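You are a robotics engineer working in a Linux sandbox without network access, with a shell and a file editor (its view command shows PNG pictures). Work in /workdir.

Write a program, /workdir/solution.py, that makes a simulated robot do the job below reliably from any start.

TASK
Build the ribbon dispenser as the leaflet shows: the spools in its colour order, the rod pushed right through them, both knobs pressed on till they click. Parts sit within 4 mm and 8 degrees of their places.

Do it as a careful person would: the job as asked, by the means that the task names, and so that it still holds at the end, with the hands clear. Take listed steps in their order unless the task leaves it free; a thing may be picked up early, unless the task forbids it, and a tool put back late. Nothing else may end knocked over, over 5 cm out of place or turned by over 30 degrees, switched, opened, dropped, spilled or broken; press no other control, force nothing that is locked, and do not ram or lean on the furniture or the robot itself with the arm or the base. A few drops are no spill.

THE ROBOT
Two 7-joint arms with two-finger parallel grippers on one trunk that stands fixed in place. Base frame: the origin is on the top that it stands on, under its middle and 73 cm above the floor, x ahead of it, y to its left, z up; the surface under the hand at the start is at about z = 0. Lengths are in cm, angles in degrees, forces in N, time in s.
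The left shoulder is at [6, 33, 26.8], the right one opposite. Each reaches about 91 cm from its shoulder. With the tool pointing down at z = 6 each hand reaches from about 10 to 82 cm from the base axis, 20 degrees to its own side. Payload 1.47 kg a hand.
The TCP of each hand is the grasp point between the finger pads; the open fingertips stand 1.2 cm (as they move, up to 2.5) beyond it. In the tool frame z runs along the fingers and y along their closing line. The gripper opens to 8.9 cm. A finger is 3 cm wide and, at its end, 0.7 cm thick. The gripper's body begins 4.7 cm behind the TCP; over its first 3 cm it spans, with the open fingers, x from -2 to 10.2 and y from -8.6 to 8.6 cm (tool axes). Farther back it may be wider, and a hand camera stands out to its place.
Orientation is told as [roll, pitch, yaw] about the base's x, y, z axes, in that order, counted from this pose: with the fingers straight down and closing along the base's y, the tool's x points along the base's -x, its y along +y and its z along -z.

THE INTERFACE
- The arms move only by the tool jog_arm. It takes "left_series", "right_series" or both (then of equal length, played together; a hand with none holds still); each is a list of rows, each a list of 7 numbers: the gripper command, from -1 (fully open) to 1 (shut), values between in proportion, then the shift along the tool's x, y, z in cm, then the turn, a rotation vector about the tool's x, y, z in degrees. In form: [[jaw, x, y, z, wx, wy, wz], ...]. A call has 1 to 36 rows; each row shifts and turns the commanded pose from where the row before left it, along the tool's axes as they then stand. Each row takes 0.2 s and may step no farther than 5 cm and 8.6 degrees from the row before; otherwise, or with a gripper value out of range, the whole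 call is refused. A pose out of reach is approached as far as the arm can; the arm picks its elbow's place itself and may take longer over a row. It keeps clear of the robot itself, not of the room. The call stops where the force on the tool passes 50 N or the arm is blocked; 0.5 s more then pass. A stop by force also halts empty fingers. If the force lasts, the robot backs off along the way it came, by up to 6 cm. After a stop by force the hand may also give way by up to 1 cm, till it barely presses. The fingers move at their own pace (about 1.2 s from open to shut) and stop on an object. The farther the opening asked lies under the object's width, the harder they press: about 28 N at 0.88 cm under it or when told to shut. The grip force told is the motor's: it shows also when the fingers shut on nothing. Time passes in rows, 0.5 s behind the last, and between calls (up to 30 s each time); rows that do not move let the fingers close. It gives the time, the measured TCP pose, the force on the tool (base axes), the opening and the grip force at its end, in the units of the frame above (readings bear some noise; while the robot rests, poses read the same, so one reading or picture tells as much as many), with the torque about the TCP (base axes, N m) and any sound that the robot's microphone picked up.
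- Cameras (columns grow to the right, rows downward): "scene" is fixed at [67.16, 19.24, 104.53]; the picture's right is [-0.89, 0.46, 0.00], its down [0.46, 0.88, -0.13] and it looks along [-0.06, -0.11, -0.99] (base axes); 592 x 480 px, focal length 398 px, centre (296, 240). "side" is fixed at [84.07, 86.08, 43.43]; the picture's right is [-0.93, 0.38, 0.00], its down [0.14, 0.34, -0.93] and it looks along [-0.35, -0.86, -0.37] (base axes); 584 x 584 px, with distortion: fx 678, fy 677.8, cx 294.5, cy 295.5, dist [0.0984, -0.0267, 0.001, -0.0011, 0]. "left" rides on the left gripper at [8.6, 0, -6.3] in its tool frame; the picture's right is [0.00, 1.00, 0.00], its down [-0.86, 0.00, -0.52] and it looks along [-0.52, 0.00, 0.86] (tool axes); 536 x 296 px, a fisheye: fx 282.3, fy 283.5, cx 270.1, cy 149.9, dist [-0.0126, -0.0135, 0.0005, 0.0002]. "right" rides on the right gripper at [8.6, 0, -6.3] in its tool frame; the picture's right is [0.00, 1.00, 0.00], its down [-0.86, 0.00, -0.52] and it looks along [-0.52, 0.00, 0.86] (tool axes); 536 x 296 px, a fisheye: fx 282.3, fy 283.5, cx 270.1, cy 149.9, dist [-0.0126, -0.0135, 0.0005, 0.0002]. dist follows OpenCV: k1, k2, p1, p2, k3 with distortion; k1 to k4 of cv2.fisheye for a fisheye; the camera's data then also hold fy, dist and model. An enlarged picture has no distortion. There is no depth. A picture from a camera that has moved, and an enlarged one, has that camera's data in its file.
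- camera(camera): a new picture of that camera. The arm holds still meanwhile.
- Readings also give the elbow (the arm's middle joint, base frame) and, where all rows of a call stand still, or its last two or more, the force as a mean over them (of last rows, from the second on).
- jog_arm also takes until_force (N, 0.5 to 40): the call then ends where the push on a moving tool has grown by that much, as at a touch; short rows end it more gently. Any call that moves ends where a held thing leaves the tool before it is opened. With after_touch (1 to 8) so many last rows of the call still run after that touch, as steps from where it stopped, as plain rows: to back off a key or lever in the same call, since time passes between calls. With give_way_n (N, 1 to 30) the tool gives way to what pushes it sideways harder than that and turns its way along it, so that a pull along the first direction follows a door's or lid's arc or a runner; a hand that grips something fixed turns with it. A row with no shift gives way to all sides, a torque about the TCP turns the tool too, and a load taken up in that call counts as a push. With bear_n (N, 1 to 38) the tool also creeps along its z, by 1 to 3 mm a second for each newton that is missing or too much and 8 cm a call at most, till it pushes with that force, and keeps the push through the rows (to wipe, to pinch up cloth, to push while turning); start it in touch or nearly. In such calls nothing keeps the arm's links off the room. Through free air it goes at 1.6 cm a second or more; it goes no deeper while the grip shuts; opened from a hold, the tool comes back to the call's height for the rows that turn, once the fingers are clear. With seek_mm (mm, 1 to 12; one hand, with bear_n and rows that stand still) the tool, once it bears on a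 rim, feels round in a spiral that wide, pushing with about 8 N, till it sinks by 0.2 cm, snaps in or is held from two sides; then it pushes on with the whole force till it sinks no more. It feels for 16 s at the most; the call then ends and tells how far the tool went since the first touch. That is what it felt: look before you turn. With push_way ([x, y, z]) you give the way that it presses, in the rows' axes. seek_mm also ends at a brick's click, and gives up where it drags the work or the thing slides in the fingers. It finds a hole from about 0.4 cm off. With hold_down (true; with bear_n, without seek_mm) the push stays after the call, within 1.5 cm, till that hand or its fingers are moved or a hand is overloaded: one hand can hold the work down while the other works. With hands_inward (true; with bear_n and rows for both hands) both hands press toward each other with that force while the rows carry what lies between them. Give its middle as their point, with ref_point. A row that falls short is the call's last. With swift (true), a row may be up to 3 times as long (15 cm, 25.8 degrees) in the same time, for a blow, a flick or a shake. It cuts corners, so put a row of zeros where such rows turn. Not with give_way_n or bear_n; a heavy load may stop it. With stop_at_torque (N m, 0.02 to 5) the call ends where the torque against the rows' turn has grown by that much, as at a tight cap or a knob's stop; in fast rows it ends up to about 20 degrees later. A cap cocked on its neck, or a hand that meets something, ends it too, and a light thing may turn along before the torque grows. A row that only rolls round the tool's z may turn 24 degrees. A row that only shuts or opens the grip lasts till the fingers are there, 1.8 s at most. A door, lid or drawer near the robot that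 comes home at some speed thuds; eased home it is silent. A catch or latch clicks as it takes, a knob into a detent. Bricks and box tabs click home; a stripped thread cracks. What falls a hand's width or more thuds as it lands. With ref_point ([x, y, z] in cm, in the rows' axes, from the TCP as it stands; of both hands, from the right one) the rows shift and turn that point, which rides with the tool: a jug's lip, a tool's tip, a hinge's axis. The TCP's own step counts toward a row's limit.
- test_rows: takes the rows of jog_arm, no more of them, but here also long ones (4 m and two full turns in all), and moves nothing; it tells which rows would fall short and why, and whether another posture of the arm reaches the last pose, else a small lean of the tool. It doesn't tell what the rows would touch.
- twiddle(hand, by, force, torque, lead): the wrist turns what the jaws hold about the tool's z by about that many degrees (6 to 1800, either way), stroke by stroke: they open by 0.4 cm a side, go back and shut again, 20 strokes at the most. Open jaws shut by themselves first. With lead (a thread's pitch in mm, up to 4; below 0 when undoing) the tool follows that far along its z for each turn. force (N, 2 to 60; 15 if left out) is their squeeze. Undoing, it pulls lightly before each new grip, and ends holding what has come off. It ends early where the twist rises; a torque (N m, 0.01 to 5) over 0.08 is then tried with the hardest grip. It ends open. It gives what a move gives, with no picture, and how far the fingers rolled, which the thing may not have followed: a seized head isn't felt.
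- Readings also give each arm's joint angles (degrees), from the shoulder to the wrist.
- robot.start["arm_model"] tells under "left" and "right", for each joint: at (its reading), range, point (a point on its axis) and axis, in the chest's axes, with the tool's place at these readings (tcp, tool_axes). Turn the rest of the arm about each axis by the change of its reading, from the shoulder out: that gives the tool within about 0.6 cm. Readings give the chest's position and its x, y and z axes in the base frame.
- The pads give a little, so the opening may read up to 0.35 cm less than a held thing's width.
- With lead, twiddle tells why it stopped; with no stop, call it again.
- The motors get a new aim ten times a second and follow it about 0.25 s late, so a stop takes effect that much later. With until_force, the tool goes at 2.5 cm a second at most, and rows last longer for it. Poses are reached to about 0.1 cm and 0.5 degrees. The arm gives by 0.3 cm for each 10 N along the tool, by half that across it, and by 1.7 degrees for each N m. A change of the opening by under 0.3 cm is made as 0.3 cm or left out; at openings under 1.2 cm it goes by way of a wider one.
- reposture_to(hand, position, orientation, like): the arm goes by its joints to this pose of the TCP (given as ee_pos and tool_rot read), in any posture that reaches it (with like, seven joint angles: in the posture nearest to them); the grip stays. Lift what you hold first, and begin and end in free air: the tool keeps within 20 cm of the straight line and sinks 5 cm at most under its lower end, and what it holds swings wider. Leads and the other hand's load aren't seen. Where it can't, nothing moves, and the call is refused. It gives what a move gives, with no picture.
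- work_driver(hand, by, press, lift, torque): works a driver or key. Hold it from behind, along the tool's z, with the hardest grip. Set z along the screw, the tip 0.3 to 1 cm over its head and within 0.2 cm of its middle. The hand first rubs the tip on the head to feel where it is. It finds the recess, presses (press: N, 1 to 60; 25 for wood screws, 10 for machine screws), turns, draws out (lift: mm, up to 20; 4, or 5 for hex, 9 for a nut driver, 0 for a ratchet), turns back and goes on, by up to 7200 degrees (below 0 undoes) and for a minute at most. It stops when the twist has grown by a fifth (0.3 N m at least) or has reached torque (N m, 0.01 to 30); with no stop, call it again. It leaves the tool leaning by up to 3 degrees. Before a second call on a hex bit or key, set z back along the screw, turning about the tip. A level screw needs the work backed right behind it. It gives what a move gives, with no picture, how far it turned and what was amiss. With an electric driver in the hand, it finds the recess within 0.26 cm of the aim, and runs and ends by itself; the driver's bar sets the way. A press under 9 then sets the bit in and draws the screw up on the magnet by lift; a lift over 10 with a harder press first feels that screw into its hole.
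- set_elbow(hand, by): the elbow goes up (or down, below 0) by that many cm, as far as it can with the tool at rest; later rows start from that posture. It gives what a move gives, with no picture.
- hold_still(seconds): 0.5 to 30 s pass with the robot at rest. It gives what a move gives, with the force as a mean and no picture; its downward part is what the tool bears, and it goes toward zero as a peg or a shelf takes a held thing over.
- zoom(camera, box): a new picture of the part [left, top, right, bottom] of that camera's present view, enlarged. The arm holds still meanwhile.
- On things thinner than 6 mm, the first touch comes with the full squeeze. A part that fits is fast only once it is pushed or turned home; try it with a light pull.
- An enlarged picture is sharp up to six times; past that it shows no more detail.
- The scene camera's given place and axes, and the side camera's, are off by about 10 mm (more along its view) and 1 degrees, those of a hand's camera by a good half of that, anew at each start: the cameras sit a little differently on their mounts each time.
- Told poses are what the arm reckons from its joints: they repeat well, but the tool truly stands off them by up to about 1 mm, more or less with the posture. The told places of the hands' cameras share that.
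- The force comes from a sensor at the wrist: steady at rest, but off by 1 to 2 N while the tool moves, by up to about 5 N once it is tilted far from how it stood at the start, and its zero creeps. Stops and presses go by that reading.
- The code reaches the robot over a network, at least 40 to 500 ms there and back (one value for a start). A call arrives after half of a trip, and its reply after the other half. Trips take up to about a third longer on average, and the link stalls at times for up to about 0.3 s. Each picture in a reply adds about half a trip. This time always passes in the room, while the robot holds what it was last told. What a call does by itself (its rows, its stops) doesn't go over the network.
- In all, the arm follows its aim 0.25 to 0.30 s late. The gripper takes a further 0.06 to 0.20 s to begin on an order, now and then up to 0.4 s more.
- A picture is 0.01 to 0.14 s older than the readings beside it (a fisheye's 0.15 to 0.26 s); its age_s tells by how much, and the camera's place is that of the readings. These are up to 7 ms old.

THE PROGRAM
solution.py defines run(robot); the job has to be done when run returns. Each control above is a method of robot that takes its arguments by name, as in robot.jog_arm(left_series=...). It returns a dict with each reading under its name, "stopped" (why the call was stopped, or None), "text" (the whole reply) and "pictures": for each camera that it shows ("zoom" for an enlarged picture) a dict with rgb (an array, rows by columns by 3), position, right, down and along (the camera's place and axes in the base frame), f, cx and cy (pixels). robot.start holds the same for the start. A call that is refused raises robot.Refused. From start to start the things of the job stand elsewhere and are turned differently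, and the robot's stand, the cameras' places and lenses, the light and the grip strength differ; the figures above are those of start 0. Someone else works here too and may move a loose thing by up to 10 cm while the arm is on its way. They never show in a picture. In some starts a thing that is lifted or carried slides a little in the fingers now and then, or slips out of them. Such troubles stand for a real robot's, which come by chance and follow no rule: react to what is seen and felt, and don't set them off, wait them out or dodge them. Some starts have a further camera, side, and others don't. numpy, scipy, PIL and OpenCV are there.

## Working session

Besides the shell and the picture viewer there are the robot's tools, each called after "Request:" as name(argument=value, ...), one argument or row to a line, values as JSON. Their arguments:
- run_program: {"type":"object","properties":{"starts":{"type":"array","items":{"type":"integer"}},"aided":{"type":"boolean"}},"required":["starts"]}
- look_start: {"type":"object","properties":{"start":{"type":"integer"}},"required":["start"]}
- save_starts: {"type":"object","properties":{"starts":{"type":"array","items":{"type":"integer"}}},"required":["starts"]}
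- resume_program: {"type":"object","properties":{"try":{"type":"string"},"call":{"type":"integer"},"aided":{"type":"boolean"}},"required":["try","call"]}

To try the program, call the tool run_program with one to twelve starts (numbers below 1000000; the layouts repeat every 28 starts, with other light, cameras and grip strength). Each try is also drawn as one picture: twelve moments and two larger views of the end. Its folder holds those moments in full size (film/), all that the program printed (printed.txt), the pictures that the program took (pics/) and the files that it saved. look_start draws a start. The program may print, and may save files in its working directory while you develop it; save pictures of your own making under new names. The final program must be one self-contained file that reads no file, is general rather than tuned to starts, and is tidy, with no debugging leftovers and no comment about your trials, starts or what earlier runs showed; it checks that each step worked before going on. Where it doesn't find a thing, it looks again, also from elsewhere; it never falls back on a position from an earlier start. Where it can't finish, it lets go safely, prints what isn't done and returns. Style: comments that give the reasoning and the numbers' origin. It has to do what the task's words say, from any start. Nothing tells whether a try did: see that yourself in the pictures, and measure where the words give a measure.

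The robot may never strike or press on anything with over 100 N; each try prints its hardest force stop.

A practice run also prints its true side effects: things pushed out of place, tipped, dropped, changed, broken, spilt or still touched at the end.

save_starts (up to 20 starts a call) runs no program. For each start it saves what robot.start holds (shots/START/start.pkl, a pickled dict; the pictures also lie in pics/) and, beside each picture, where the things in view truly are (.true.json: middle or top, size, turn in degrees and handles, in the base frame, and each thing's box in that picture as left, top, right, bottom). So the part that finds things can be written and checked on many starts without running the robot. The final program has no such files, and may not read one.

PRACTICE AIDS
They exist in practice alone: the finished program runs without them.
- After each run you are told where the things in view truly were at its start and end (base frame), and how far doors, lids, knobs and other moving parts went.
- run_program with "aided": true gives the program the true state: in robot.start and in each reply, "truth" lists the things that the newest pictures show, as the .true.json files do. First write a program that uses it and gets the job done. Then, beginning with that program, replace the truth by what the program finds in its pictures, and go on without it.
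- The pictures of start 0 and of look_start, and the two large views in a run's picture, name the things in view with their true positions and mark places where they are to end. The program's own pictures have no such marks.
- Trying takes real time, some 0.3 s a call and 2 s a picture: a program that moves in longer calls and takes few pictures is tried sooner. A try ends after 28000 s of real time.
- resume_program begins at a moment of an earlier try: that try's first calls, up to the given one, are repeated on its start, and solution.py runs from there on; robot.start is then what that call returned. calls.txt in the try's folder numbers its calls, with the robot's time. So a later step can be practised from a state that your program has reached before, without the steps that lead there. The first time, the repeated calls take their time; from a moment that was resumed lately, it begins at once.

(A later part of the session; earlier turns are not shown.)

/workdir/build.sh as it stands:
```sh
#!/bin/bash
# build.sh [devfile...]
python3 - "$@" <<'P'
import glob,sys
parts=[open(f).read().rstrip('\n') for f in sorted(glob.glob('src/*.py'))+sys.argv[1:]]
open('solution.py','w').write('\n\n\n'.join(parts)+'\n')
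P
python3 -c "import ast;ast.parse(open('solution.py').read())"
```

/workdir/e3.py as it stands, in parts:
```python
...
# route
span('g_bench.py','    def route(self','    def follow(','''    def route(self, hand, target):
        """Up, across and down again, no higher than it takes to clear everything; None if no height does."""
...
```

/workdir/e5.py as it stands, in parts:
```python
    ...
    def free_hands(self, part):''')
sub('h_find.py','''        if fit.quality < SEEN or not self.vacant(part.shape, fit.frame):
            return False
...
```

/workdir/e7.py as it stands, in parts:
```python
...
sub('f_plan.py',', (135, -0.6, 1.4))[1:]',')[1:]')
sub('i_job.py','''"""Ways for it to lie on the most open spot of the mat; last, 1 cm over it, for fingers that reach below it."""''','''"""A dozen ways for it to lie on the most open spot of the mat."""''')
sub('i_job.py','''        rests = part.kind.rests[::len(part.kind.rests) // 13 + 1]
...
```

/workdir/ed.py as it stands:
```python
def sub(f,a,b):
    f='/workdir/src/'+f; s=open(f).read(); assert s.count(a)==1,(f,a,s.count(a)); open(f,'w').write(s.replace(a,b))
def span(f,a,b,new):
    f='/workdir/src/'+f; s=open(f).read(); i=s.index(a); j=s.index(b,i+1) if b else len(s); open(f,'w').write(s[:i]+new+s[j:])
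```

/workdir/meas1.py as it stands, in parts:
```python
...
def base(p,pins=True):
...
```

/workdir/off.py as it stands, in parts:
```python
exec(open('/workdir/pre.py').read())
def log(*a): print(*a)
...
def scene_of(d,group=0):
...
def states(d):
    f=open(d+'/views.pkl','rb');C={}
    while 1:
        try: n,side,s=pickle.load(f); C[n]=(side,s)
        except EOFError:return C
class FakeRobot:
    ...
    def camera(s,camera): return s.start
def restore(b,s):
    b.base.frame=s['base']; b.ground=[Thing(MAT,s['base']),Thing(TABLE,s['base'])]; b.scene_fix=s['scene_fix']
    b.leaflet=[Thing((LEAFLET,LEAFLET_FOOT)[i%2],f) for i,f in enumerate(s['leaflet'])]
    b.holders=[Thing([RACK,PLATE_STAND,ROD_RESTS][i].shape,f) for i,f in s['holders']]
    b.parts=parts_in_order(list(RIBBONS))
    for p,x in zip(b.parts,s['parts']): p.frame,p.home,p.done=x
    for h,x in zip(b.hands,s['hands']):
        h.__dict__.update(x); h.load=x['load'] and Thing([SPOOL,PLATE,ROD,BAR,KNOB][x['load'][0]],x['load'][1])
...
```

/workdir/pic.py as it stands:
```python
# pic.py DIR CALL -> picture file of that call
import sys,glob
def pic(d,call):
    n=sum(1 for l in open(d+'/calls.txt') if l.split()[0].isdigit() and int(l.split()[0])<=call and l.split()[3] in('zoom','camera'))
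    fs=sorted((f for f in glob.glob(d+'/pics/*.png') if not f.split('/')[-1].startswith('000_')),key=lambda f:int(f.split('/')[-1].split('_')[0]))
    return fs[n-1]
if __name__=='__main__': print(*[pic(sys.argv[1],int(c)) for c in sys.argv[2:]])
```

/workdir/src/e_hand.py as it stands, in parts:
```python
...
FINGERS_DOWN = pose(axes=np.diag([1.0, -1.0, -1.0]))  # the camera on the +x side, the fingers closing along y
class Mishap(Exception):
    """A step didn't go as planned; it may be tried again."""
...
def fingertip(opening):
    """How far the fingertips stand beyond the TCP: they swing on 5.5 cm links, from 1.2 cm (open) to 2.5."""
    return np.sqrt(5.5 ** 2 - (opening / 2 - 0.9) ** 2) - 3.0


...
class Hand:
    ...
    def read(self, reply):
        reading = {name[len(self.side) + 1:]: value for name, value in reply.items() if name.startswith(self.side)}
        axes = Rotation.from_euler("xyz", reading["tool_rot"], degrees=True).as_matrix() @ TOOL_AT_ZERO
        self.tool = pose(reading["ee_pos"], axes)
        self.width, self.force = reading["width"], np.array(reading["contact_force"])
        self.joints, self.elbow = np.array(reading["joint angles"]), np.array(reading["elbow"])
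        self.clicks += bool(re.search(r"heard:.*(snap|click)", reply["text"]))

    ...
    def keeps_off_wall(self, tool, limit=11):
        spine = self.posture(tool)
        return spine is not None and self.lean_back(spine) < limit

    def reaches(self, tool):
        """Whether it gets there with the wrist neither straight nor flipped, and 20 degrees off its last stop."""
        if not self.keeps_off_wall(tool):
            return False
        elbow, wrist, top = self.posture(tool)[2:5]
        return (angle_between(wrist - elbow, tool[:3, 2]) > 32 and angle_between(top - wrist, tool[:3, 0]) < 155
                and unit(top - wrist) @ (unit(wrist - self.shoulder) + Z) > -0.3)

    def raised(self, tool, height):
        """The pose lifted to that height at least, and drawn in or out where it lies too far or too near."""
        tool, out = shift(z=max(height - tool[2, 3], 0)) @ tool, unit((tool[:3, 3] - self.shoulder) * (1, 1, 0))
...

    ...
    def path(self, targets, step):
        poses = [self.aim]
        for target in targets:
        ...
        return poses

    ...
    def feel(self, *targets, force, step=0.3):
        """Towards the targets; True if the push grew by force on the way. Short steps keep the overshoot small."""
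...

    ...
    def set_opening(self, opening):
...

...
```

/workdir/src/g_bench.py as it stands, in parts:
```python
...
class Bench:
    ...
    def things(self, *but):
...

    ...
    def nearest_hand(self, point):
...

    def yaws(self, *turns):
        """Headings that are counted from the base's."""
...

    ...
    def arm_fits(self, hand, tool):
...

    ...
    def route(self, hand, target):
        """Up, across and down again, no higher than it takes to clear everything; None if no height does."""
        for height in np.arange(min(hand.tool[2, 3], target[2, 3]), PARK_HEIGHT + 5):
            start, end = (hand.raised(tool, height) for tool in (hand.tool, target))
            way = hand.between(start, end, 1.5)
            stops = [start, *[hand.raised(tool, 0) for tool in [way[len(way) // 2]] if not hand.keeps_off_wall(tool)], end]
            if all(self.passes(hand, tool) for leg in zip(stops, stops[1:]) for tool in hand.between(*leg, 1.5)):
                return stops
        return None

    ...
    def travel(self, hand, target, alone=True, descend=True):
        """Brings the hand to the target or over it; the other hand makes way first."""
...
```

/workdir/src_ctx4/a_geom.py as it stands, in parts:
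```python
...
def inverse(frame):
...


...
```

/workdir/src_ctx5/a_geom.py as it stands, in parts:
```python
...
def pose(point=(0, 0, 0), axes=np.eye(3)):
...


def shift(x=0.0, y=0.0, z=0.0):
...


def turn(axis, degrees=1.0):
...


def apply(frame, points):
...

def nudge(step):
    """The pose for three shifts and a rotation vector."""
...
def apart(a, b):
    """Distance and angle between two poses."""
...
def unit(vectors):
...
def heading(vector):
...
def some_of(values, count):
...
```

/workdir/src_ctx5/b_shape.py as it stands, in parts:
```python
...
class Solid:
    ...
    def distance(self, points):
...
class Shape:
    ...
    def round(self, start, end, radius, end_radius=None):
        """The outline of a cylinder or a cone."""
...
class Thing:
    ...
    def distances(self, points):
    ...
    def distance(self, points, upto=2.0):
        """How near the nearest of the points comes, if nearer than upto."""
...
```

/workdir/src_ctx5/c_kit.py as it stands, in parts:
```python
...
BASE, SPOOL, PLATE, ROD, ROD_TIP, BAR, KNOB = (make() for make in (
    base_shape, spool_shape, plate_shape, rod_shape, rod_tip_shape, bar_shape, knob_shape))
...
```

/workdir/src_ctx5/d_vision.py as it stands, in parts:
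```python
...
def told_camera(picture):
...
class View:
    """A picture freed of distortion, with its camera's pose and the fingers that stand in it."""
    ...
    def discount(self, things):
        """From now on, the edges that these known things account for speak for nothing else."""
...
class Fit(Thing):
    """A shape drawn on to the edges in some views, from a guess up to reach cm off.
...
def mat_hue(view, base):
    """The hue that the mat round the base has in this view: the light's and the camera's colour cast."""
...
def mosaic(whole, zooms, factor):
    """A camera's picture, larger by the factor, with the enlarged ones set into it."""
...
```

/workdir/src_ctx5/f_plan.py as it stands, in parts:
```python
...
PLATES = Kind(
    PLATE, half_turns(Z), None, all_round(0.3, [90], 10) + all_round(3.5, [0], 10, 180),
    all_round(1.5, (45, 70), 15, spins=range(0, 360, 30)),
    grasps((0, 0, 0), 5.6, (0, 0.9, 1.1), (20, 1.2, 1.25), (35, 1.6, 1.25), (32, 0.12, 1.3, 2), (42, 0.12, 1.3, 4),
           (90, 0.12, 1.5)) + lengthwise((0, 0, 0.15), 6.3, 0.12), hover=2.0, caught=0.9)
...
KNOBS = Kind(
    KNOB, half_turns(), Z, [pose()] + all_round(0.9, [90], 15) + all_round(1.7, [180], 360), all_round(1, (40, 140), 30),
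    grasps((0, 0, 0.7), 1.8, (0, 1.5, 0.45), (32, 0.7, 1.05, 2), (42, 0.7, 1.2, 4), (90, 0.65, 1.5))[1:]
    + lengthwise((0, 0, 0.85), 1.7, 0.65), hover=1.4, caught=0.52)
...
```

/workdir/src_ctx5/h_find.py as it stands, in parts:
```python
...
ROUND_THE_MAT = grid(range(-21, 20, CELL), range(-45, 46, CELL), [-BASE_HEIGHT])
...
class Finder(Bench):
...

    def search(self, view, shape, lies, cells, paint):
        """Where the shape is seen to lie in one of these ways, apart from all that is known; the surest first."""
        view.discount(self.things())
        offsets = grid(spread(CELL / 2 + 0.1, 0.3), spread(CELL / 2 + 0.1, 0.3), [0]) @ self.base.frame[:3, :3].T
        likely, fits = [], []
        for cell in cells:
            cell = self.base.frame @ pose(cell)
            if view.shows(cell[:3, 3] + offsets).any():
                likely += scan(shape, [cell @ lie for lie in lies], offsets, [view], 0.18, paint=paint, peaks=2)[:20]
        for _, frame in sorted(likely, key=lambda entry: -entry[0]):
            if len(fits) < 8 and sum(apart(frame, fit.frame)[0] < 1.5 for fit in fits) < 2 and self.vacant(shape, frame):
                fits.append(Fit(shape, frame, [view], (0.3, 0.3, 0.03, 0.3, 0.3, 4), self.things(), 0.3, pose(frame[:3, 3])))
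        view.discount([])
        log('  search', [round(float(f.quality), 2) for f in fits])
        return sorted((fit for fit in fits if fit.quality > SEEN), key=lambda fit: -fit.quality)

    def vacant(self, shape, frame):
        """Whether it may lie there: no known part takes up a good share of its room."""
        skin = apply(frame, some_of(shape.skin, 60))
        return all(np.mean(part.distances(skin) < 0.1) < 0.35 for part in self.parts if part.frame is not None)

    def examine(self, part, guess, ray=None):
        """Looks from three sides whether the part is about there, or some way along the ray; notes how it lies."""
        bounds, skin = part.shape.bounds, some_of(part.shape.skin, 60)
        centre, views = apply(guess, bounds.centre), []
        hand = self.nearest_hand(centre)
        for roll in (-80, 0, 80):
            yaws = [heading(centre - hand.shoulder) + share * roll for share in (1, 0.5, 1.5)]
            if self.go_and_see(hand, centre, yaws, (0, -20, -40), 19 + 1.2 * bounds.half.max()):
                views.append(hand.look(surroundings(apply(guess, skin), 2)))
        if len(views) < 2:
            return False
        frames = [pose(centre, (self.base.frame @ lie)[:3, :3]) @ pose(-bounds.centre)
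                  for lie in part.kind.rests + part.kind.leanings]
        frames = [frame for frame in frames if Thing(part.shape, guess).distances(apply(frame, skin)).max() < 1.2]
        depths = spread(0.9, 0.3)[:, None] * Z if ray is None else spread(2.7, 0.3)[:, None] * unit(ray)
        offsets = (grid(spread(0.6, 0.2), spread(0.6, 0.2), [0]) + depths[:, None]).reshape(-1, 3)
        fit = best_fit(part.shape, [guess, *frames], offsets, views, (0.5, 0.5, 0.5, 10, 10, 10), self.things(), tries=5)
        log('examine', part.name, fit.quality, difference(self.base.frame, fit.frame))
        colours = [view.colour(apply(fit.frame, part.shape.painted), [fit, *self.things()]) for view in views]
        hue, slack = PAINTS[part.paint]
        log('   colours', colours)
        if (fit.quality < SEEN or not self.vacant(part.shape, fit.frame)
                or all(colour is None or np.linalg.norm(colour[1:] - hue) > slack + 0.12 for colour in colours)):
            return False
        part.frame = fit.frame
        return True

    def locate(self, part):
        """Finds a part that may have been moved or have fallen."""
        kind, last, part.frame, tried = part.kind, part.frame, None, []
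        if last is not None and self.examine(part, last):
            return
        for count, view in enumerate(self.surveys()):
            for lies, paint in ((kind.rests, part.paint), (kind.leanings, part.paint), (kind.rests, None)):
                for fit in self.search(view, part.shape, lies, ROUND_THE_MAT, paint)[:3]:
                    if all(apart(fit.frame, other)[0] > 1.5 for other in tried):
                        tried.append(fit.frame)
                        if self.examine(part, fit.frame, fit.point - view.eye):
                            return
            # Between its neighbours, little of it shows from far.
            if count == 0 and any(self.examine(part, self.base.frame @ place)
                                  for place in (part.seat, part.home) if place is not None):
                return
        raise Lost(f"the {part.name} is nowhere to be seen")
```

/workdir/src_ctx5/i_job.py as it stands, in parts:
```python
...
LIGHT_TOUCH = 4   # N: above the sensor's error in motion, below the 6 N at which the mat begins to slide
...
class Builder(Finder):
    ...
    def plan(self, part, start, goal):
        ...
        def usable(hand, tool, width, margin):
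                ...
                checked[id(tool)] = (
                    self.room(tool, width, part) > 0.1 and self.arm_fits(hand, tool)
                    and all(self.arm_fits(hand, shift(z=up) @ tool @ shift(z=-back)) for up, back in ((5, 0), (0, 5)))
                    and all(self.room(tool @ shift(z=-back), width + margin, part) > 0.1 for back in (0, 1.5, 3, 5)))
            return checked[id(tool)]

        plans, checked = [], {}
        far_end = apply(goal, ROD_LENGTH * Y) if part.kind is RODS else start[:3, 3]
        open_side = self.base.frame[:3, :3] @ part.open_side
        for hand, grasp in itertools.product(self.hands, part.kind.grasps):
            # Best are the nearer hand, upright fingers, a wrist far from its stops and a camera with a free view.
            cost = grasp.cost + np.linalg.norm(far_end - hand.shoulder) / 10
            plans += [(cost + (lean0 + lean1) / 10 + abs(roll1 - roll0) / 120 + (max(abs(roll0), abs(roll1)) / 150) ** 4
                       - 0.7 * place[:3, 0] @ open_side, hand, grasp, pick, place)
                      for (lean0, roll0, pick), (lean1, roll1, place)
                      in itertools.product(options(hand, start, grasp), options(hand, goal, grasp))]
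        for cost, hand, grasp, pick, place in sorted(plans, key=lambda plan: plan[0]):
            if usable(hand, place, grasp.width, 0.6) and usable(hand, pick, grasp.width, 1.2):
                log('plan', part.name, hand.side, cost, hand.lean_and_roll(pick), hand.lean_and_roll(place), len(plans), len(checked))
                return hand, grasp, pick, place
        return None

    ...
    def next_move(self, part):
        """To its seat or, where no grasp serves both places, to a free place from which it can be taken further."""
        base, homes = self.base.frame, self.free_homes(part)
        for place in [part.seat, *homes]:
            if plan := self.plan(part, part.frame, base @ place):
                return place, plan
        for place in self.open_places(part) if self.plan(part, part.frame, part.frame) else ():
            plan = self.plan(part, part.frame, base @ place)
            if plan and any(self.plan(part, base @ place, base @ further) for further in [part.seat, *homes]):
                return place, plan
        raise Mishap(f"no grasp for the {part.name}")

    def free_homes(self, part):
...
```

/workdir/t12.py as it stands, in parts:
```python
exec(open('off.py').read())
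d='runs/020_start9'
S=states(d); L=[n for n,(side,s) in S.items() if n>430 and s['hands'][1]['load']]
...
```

```bash
cd /workdir && cat > /tmp/e2.py <<'P'
import sys; sys.path.insert(0,'/workdir')
from ed import *
sub('g_bench.py','''            stops = [start, *[hand.raised(tool, 0) for tool in [way[len(way) // 2]] if not hand.keeps_off_wall(tool)], end]
''','''            stops = [start, hand.raised(way[len(way) // 2], 0), end]
''')
sub('h_find.py','''    def search(self, view, shape, lies, cells, paint):
        """Where the shape is seen to lie in one of these ways, apart from all that is known; the surest first."""
''','''    def search(self, view, shape, lies, cells, paint, rise=0):
        """Where the shape is seen to lie in one of these ways, apart from all that is known; the surest first.

        It may lie on other things, up to rise cm nearer to the camera.
        """
''')
span('h_find.py','''            if len(fits) < 8 and sum(''','''        view.discount([])''','''            if len(fits) < 8 and sum(apart(frame, fit.frame)[0] < 1.5 for fit in fits) < 2 and self.vacant(shape, frame):
                frame = self.on_top(shape, frame, unit(view.eye - frame[:3, 3]), rise)
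                fits.append(Fit(shape, frame, [view], (0.3, 0.3, 0.03, 0.3, 0.3, 4), self.things(), 0.3, pose(frame[:3, 3])))
''')
sub('h_find.py','''        likely, fits = [], []
''','''        likely, tried, fits = [], [], []
''')
sub('h_find.py','''sum(apart(frame, fit.frame)[0] < 1.5 for fit in fits) < 2 and self.vacant(shape, frame):
''','''sum(apart(frame, other)[0] < 1.5 for other in tried) < 2 and self.vacant(shape, frame):
                tried.append(frame)
''')
span('h_find.py','''    def vacant(self''','''    def examine(''','''    def vacant(self, shape, frame):
        """Whether it may lie there: no known part that looks like it takes up a good share of its room."""
        skin = apply(frame, some_of(shape.skin, 60))
        return all(np.mean(part.distances(skin) < 0.1) < 0.35 for part in self.parts
                   if part.frame is not None and (part.shape is shape or part.paint == shape.paint))

    def on_top(self, shape, frame, ray, rise):
        """The pose, moved along the ray till it lies within no known thing."""
        skin = apply(frame, some_of(shape.skin, 60))
        free = (step for step in np.arange(0, rise, 0.3)
                if all(thing.distance(skin + step * ray) > -0.25 for thing in self.things()))
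        return pose(next(free, 0) * ray) @ frame

''')
sub('h_find.py','ROUND_THE_MAT, paint)[:3]','ROUND_THE_MAT, paint, rise=9)[:3]')
sub('i_job.py','''            if usable(hand, place, grasp.width, 0.6) and''','''            # Leaning over the spools, the camera would see neither a plate's tenon nor its slot.
            blind = part.kind is PLATES and to_seat and place[:3, 2] @ open_side > 0.4 and place[:3, 0] @ open_side < 0
            if not blind and usable(hand, place, grasp.width, 0.6) and''')
sub('i_job.py','''        open_side = self.base.frame[:3, :3] @ part.open_side
''','''        open_side = self.base.frame[:3, :3] @ part.open_side
        to_seat = np.allclose(goal, self.base.frame @ part.seat)
''')
sub('i_job.py','''        raise Mishap(f"no grasp for the {part.name}")
''','''        self.shove(part)
        raise Mishap(f"no grasp for the {part.name} where it lay")

    def shove(self, part):
        """With shut fingers, pushes a part that lies too near something out into the open."""
        def room(offset):
            return min(thing.distance(skin + offset + 0.3 * Z, 3) for thing in self.things(part))

        def free(tool):
            return hand.reaches(tool) and self.room(tool, 0, part) > 0.1 and self.arm_fits(hand, tool)

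        hand, skin = self.nearest_hand(part.point), apply(part.frame, part.shape.skin)
        middle = (skin.min(0) + skin.max(0)) / 2
        pushes = [length * turn(Z, yaw)[:3, 0] for length in (4, 8, 12) for yaw in self.yaws(*range(0, 360, 15))]
        pushes = [push for push in pushes if all(room(offset) > -0.15 for offset in np.linspace(0, push, 9)[1:])]
        for push, roll in itertools.product(sorted(pushes, key=room, reverse=True), (90, -90, 0, 180)):
            behind = middle + unit(push) * (((skin - middle) @ unit(push)).min() - (1.2 if roll % 180 else 2))
            start = pose(behind + (fingertip(0) - 0.05) * Z) @ turn(Z, heading(push) + roll) @ FINGERS_DOWN
            if all(free(pose(offset) @ start) for offset in np.linspace(0, push, 9)):
                hand.opening = 0
                self.travel(hand, shift(z=5) @ start)
                hand.set_opening(0)
                hand.feel(start, pose(push) @ start, force=LIGHT_TOUCH + 1)
                return
''')
P
python3 /tmp/e2.py && ./build.sh devlog.py && cat off.py pre.py && ls runs | tail -12 && grep -h "DROP\|TRUTH\|RESULT\|MISHAP" runs/020_start*/log.txt | grep -i "knob" | cut -c1-150 | awk '!s[$0]++' | head -50
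```

```text
exec(open('/workdir/pre.py').read())
def log(*a): print(*a)
def loadpic(j):
    p=json.load(open(j)); p['rgb']=np.ascontiguousarray(cv2.imread(j[:-4]+'png')[...,::-1]); return p
def scene_of(d,group=0):
    js=sorted(glob.glob(d+'/pics/*.json'),key=lambda j:int(j.split('/')[-1].split('_')[0])); js=[j for j in js if 'true' not in j]
    whole=loadpic([j for j in js if 'scene' in j][1]); groups=[];last=-9
    for j in js:
        if 'zoom' in j and json.load(open(j))['position']==whole['position']:
            n=int(j.split('/')[-1].split('_')[0])
            if n>last+1: groups.append([])
            groups[-1].append(j);last=n
    return whole,[loadpic(j) for j in groups[group]]
def true_base(s):
    T=json.load(open(f'/workdir/shots/{s%28}/pics/000_scene.true.json'))['things']
    bar=[t for t in T if 'bar' in t['name']][0]
    return shift(*bar['centre'][:2],3.3)@turn(Z,bar['yaw']-90)@shift(-18.93),T
import ast
sys.path.insert(0,"/workdir")
from pic import pic
def calls(d):
    f=open(d+'/calls.pkl','rb');C=[]
    while 1:
        try:C.append(pickle.load(f))
        except EOFError:return C
def calib(d,side):
    l=[l for l in open(d+'/log.txt') if l.startswith('calib '+side)][0]
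    v=np.array(ast.literal_eval(l[l.index('['):l.index(']')+1]));h=float(l.split('] ')[1].split()[0])
    return v[:6],shift(v[6],v[7],h)@turn(Z,v[8])
def hand_view(d,call):
    "the View of a hand picture of a logged run"
    p=loadpic(pic(d,call)[:-3]+'json'); r=[r for n,_,_,r in calls(d) if n==call-1][0]
    side=min(('left','right'),key=lambda s:np.linalg.norm(np.subtract(r[s+'_ee_pos'],p['position'])))
    ms=[]
    for n,name,k,q in calls(d):
        if name=='hold_still' and len(ms)<12:
            try: pp=json.load(open(pic(d,n+1)[:-3]+'json'))
            except: continue
            if np.linalg.norm(np.subtract(q[side+'_ee_pos'],pp['position']))<12:
                ms.append(inverse(pose(q[side+'_ee_pos'],Rotation.from_euler('xyz',q[side+'_tool_rot'],degrees=True).as_matrix()@TOOL_AT_ZERO))@told_camera(pp))
    told=ms[0]@nudge(np.mean([difference(ms[0],m) for m in ms],axis=0))
    tool=pose(r[side+'_ee_pos'],(told_camera(p)@inverse(told))[:3,:3]); m,B=calib(d,side)
    v=View(p,tool@told@nudge(m),tool,[Thing(finger_screen(round(r[side+'_width'],1)),tool)]); v.base=B; v.side=side
    return v
def tool_of(q,side): return pose(q[side+'_ee_pos'],Rotation.from_euler('xyz',q[side+'_tool_rot'],degrees=True).as_matrix()@TOOL_AT_ZERO)
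def exact_view(d,call):
    "needs shots/<start>"
    st=pickle.load(open('/workdir/shots/%s/start.pkl'%d.split('start')[-1],'rb'))
    p=loadpic(pic(d,call)[:-3]+'json'); r=[r for n,_,_,r in calls(d) if n==call-1][0]
    side=min(('left','right'),key=lambda s:np.linalg.norm(np.subtract(r[s+'_ee_pos'],p['position'])))
    told=inverse(tool_of(st,side))@told_camera(json.load(open(pic(d,1 if side=='left' else 2)[:-3]+'json')))
    tool=pose(r[side+'_ee_pos'],(told_camera(p)@inverse(told))[:3,:3]); m,B=calib(d,side)
    v=View(p,tool@told@nudge(m),tool,[Thing(finger_screen(round(r[side+'_width'],1)),tool)]); v.base=B; v.side=side; return v
def zoom_calls(d): return [int(l.split()[0]) for l in open(d+'/calls.txt') if l.split()[0].isdigit() and l.split()[3]=='zoom']
def states(d):
    f=open(d+'/views.pkl','rb');C={}
    while 1:
        try: n,side,s=pickle.load(f); C[n]=(side,s)
        except EOFError:return C
class FakeRobot:
    def __init__(s,n): s.start=pickle.load(open(f'/workdir/shots/{n%28}/start.pkl','rb')); s.n=0
    def camera(s,camera): return s.start
def restore(b,s):
    b.base.frame=s['base']; b.ground=[Thing(MAT,s['base']),Thing(TABLE,s['base'])]; b.scene_fix=s['scene_fix']
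    b.leaflet=[Thing((LEAFLET,LEAFLET_FOOT)[i%2],f) for i,f in enumerate(s['leaflet'])]
    b.holders=[Thing([RACK,PLATE_STAND,ROD_RESTS][i].shape,f) for i,f in s['holders']]
    b.parts=parts_in_order(list(RIBBONS))
    for p,x in zip(b.parts,s['parts']): p.frame,p.home,p.done=x
    for h,x in zip(b.hands,s['hands']):
        h.__dict__.update(x); h.load=x['load'] and Thing([SPOOL,PLATE,ROD,BAR,KNOB][x['load'][0]],x['load'][1])
def at(d,call):
    "builder, hand, view at a look of a logged run"
    side,s=states(d)[call]; b=Builder(FakeRobot(int(d.split('start')[-1]))); restore(b,s)
    h=b.hands[side=='right']; p=loadpic(pic(d,call)[:-3]+'json')
    return b,h,View(p,h.tool@h.mount,h.tool,[Thing(finger_screen(round(h.width,1)),h.tool)],h.grey)
import glob,pickle,json,time,sys
for f in sorted(glob.glob('/workdir/src/*.py')): exec(compile(open(f).read(),f,'exec'))
np.set_printoptions(precision=2,suppress=True,linewidth=200)
def draw(view,things,path=None,screens=(),k=1):
    im=np.exp(view.image@np.linalg.inv(OPPONENT.T))-12;im=np.clip(im*200/np.percentile(im,97),0,255).astype(np.uint8)[...,::-1]
    im=cv2.resize(im,None,fx=k,fy=k)
    for t in things:
        P,n=view.edges(t,screens)
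        for p in view.project(P): cv2.circle(im,tuple(np.round(((p+.5)*k-.5)*8).astype(int)),8,(0,255,0),-1,cv2.LINE_AA,3)
    if path: cv2.imwrite(path,im)
    return im
017_start1011
017_start1013
018_start1015
018_start1016
018_start1018
018_start1034
018_start1037
018_start1039
020_start2
020_start4
020_start6
020_start9
DROP first knob [5.98 4.87 7.01] call 401
TRUTH push-on knob [10.71  9.1  -1.31] 109.0 88
TRUTH push-on knob [ 6.9  29.   -1.31] 90.0 0
MISHAP no grasp for the first knob 446
MISHAP no grasp for the first knob 462
MISHAP no grasp for the first knob 478
MISHAP no grasp for the first knob 494
MISHAP no grasp for the first knob 510
MISHAP no grasp for the first knob 526
RESULT first knob False 527 862.4 wall 281.56
DROP first knob [5.93 5.29 7.04] call 464
TRUTH push-on knob [ 6.88 22.02 -1.34] 90.0 0
TRUTH push-on knob [10.58 12.02 -1.34] 138.0 88
MISHAP no grasp for the first knob 507
MISHAP no grasp for the first knob 521
MISHAP no grasp for the first knob 535
MISHAP no grasp for the first knob 550
MISHAP no grasp for the first knob 564
MISHAP no grasp for the first knob 578
RESULT first knob False 579 981.9 wall 260.0
DROP first knob [ 5.35 -6.6   6.97] call 375
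TRUTH push-on knob [ 5.63 -1.04  2.11] 72.0 0
TRUTH push-on knob [ 6.91 29.06 -1.39] 90.0 0
RESULT first knob False 782 1274.1 wall 738.3
DROP first knob [6.18 8.73 6.99] call 1305
TRUTH push-on knob [11.49 15.4  -1.28] 144.0 90
TRUTH push-on knob [ 6.87 29.1  -1.28] 90.0 0
MISHAP no grasp for the first knob 1349
MISHAP no grasp for the first knob 1363
MISHAP no grasp for the first knob 1377
MISHAP no grasp for the first knob 1391
MISHAP no grasp for the first knob 1405
MISHAP no grasp for the first knob 1419
RESULT first knob False 1420 2231.8 wall 230.6
```

```bash
cd /workdir && cat > t13.py <<'P'
exec(open('off.py').read())
for d,c in (('runs/020_start2',446),('runs/020_start4',507),('runs/020_start9',1349)):
    S=states(d); n=min(k for k in S if k>c); b=Builder(FakeRobot(int(d.split('start')[-1]))); restore(b,S[n][1])
    l=[l for l in open(d+'/log.txt') if l.startswith('examine first knob')][-1]; print(l.strip())
    k=b.parts[14]; k.frame=b.base.frame@nudge(np.array(l[l.index('[')+1:l.index(']')].split(),float))
    b.travel=lambda h,t:print('travel',apply(inverse(b.base.frame),t[:3,3]))
    for h in b.hands:
        h.set_opening=lambda o:0; h.feel=lambda *t,**k:print('feel',[apply(inverse(b.base.frame),x[:3,3]) for x in t])
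    t=time.time(); b.shove(k); print(time.time()-t)
d='runs/020_start6'; S=states(d); n=min(k for k in S if k>375+25); b=Builder(FakeRobot(6)); restore(b,S[n][1]); k=b.parts[14]; k.frame=None
for g in range(1,5):
  try: whole,z=scene_of(d,g)
  except IndexError: break
  v=View(mosaic(whole,z,3),b.scene_fix@told_camera(whole)); v.grey=mat_hue(v,b.base.frame)
  t=time.time(); print(g,[(round(f.quality,2),apply(inverse(b.base.frame),f.point)) for f in b.search(v,KNOB,KNOBS.rests,ROUND_THE_MAT,'red',9)],time.time()-t)
P
python3 t13.py; (python3 t5.py 0 3 10 17 26 15 | grep -c NONE)
```

```text
examine first knob 0.8 [ 11.5    9.34  -1.32  75.2  -54.14 -55.93]
0.45363855361938477
examine first knob 0.77 [ 10.13  11.25  -1.33  34.85 103.2  107.55]
travel [10.56  8.71  6.08]
feel [array([10.56,  8.71,  1.08]), array([10.56, 20.71,  1.08])]
0.3146655559539795
examine first knob 0.77 [ 12.02  16.1   -1.28  86.54 -28.37 -28.44]
0.4659295082092285
  search [0.95, 0.63, 0.0, 0.0, 0.52, 0.63, 0.0, 0.54]
1 [(np.float64(0.95), array([ 6.96, 22.11, -2.2 ])), (np.float64(0.63), array([  9.21, -21.12,  -1.3 ])), (np.float64(0.63), array([ 7.03, 22.05, -0.5 ])), (np.float64(0.54), array([  9.5 , -22.49,  -1.3 ])), (np.float64(0.52), array([  9.35, -21.08,  -1.3 ]))] 2.131974458694458
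  search [0.93, 0.0, 0.0, 0.0, 0.41, 0.0, 0.0, 0.0]
2 [(np.float64(0.93), array([ 6.96, 22.11, -2.2 ])), (np.float64(0.41), array([ 7.19, 21.32, -1.3 ]))] 2.0027520656585693
  search [0.95, 0.0, 0.0, 0.64, 0.0, 0.0, 0.0, 0.0]
3 [(np.float64(0.95), array([ 6.96, 22.11, -2.2 ])), (np.float64(0.64), array([ 7.03, 22.05, -0.5 ]))] 1.8819327354431152
  search [0.0, 0.0, 0.0, 0.0, 0.0, 0.0, 0.0, 0.49]
4 [(np.float64(0.49), array([ 5.65, -0.96,  1.27]))] 1.9073140621185303
0Traceback (most recent call last):
  File "/workdir/t5.py", line 29, in <module>
    if r: print('elbow',[round(max(b.elbow_room(r[0],x,w) for w in SWIVELS),1).item() if b.leaflet and max(b.elbow_room(r[0],x,w) for w in SWIVELS)<2.69 else '-' for x in r[2:]],'%.0fs'%(time.time()-t))
                         ^^^^^^^^^^^^^^^^^^^^^^^^^^^^^^^^^^^^^^^^^^^^^^^^^^^^^^^^^^
AttributeError: 'float' object has no attribute 'item'
```

```bash
cd /workdir && cat > /tmp/e3.py <<'P'
import sys; sys.path.insert(0,'/workdir')
from ed import *
span('i_job.py','''        for push, roll in itertools.product(sorted(pushes''','''            if all(free(''','''        for push, aside, roll in itertools.product(sorted(pushes, key=room, reverse=True), (0, -1.2, 1.2), (90, -90)):
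            behind = shift(((skin - middle) @ unit(push)).min() - 1.5, aside, fingertip(0) - 0.05)
            start = pose(middle) @ turn(Z, heading(push)) @ behind @ turn(Z, roll) @ FINGERS_DOWN
''')
P
python3 /tmp/e3.py; sed -i 's/,1).item() if/,1) if/' t5.py; python3 t13.py 2>&1 | head -12; python3 t5.py 0 3 10 17 26 15 > v/t5.txt 2>&1; grep -n "NONE\|Error" v/t5.txt; grep -A16 "start 3$" v/t5.txt | sed 's/np.float64//g' | cut -c1-130
```

```text
examine first knob 0.8 [ 11.5    9.34  -1.32  75.2  -54.14 -55.93]
travel [9.59 6.55 6.08]
feel [array([9.59, 6.55, 1.08]), array([ 9.59, 18.55,  1.08])]
0.322643518447876
examine first knob 0.77 [ 10.13  11.25  -1.33  34.85 103.2  107.55]
travel [9.36 9.21 6.08]
feel [array([9.36, 9.21, 1.08]), array([ 9.36, 17.21,  1.08])]
0.4069344997406006
examine first knob 0.77 [ 12.02  16.1   -1.28  86.54 -28.37 -28.44]
0.566878080368042
  search [0.95, 0.63, 0.0, 0.0, 0.52, 0.63, 0.0, 0.54]
1 [(np.float64(0.95), array([ 6.96, 22.11, -2.2 ])), (np.float64(0.63), array([  9.21, -21.12,  -1.3 ])), (np.float64(0.63), array([ 7.03, 22.05, -0.5 ])), (np.float64(0.54), array([  9.5 , -22.49,  -1.3 ])), (np.float64(0.52), array([  9.35, -21.08,  -1.3 ]))] 1.9610357284545898
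53:red spool NONE
63:first end plate NONE
64:second end plate NONE
67:first knob NONE
start 3
red spool right 8.6 [ 7. -7.] 130 [ 0. -0.] 131 (3519, 2) elbow [2.0, 2.0] 1s
orange spool right 6.3 [ 0. -0.] 87 [ 0. -0.] 129 (11445, 2) elbow [2.0, 2.0] 1s
yellow spool right 14.9 [-21. -21.] -46 [-21. -21.] -54 (2174, 109) elbow [2.0, 2.0] 1s
green spool right 6.1 [ 0. -0.] 96 [ 0. -0.] 124 (12157, 2) elbow [2.0, 2.0] 1s
teal spool right 7.3 [ 0. -0.] 127 [ 0. -0.] 122 (4917, 2) elbow [2.0, 2.0] 1s
blue spool left 5.2 [ 0. -0.] -15 [ 0. -0.] 5 (14755, 3) elbow [2.0, 2.0] 1s
purple spool right 17.7 [-27. -33.] -45 [-30. -30.] -63 (1565, 162) elbow [2.0, 2.0] 1s
pink spool left 5.6 [ 0. -0.] -14 [ 0. -0.] 6 (16890, 3) elbow [2.0, 2.0] 1s
white spool right 14.1 [-21. -21.] 132 [-21. -21.] 110 (3431, 108) elbow [2.0, 2.0] 1s
black spool right 5.8 [ 0. -0.] 91 [ 0. -0.] 108 (18400, 2) elbow [2.0, 2.0] 1s
first end plate right 6.7 [ 0. -0.] -38 [ 0. -0.] -47 (24, 2) elbow [(1.7), 2.0] 0s
second end plate right 7.1 [ 0. -0.] 138 [ 0. -0.] 105 (24, 2) elbow [2.0, 2.0] 0s
rod left 3.2 [ 0. -0.] -6 [ 0. -0.] 7 (2162, 2) elbow [2.0, 2.0] 0s
guide bar right 7.0 [ 0. -0.] -65 [ 0. -0.] -58 (4, 2) elbow [2.0, 2.0] 0s
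first knob right 4.7 [ 0. -0.] 33 [ 0. -0.] 38 (1465, 2) elbow [2.0, 2.0] 0s
second knob left 4.3 [ 0. -0.] 74 [ 0. -0.] 76 (2556, 2) elbow [2.0, 2.0] 0s
```

```bash
cd /workdir && ./build.sh devlog.py && tail -c 300 solution.py
```

```text
        load=h.load and ([SPOOL, PLATE, ROD, BAR, KNOB].index(h.load.shape), h.load.frame)) for h in b.hands])
_look0 = Hand.look
def _look(self, points=None):
    v = _look0(self, points)
    pickle.dump((self.robot.n, self.side, dump_state(_B[0])), _VF); _VF.flush()
    return v
Hand.look = _look
```

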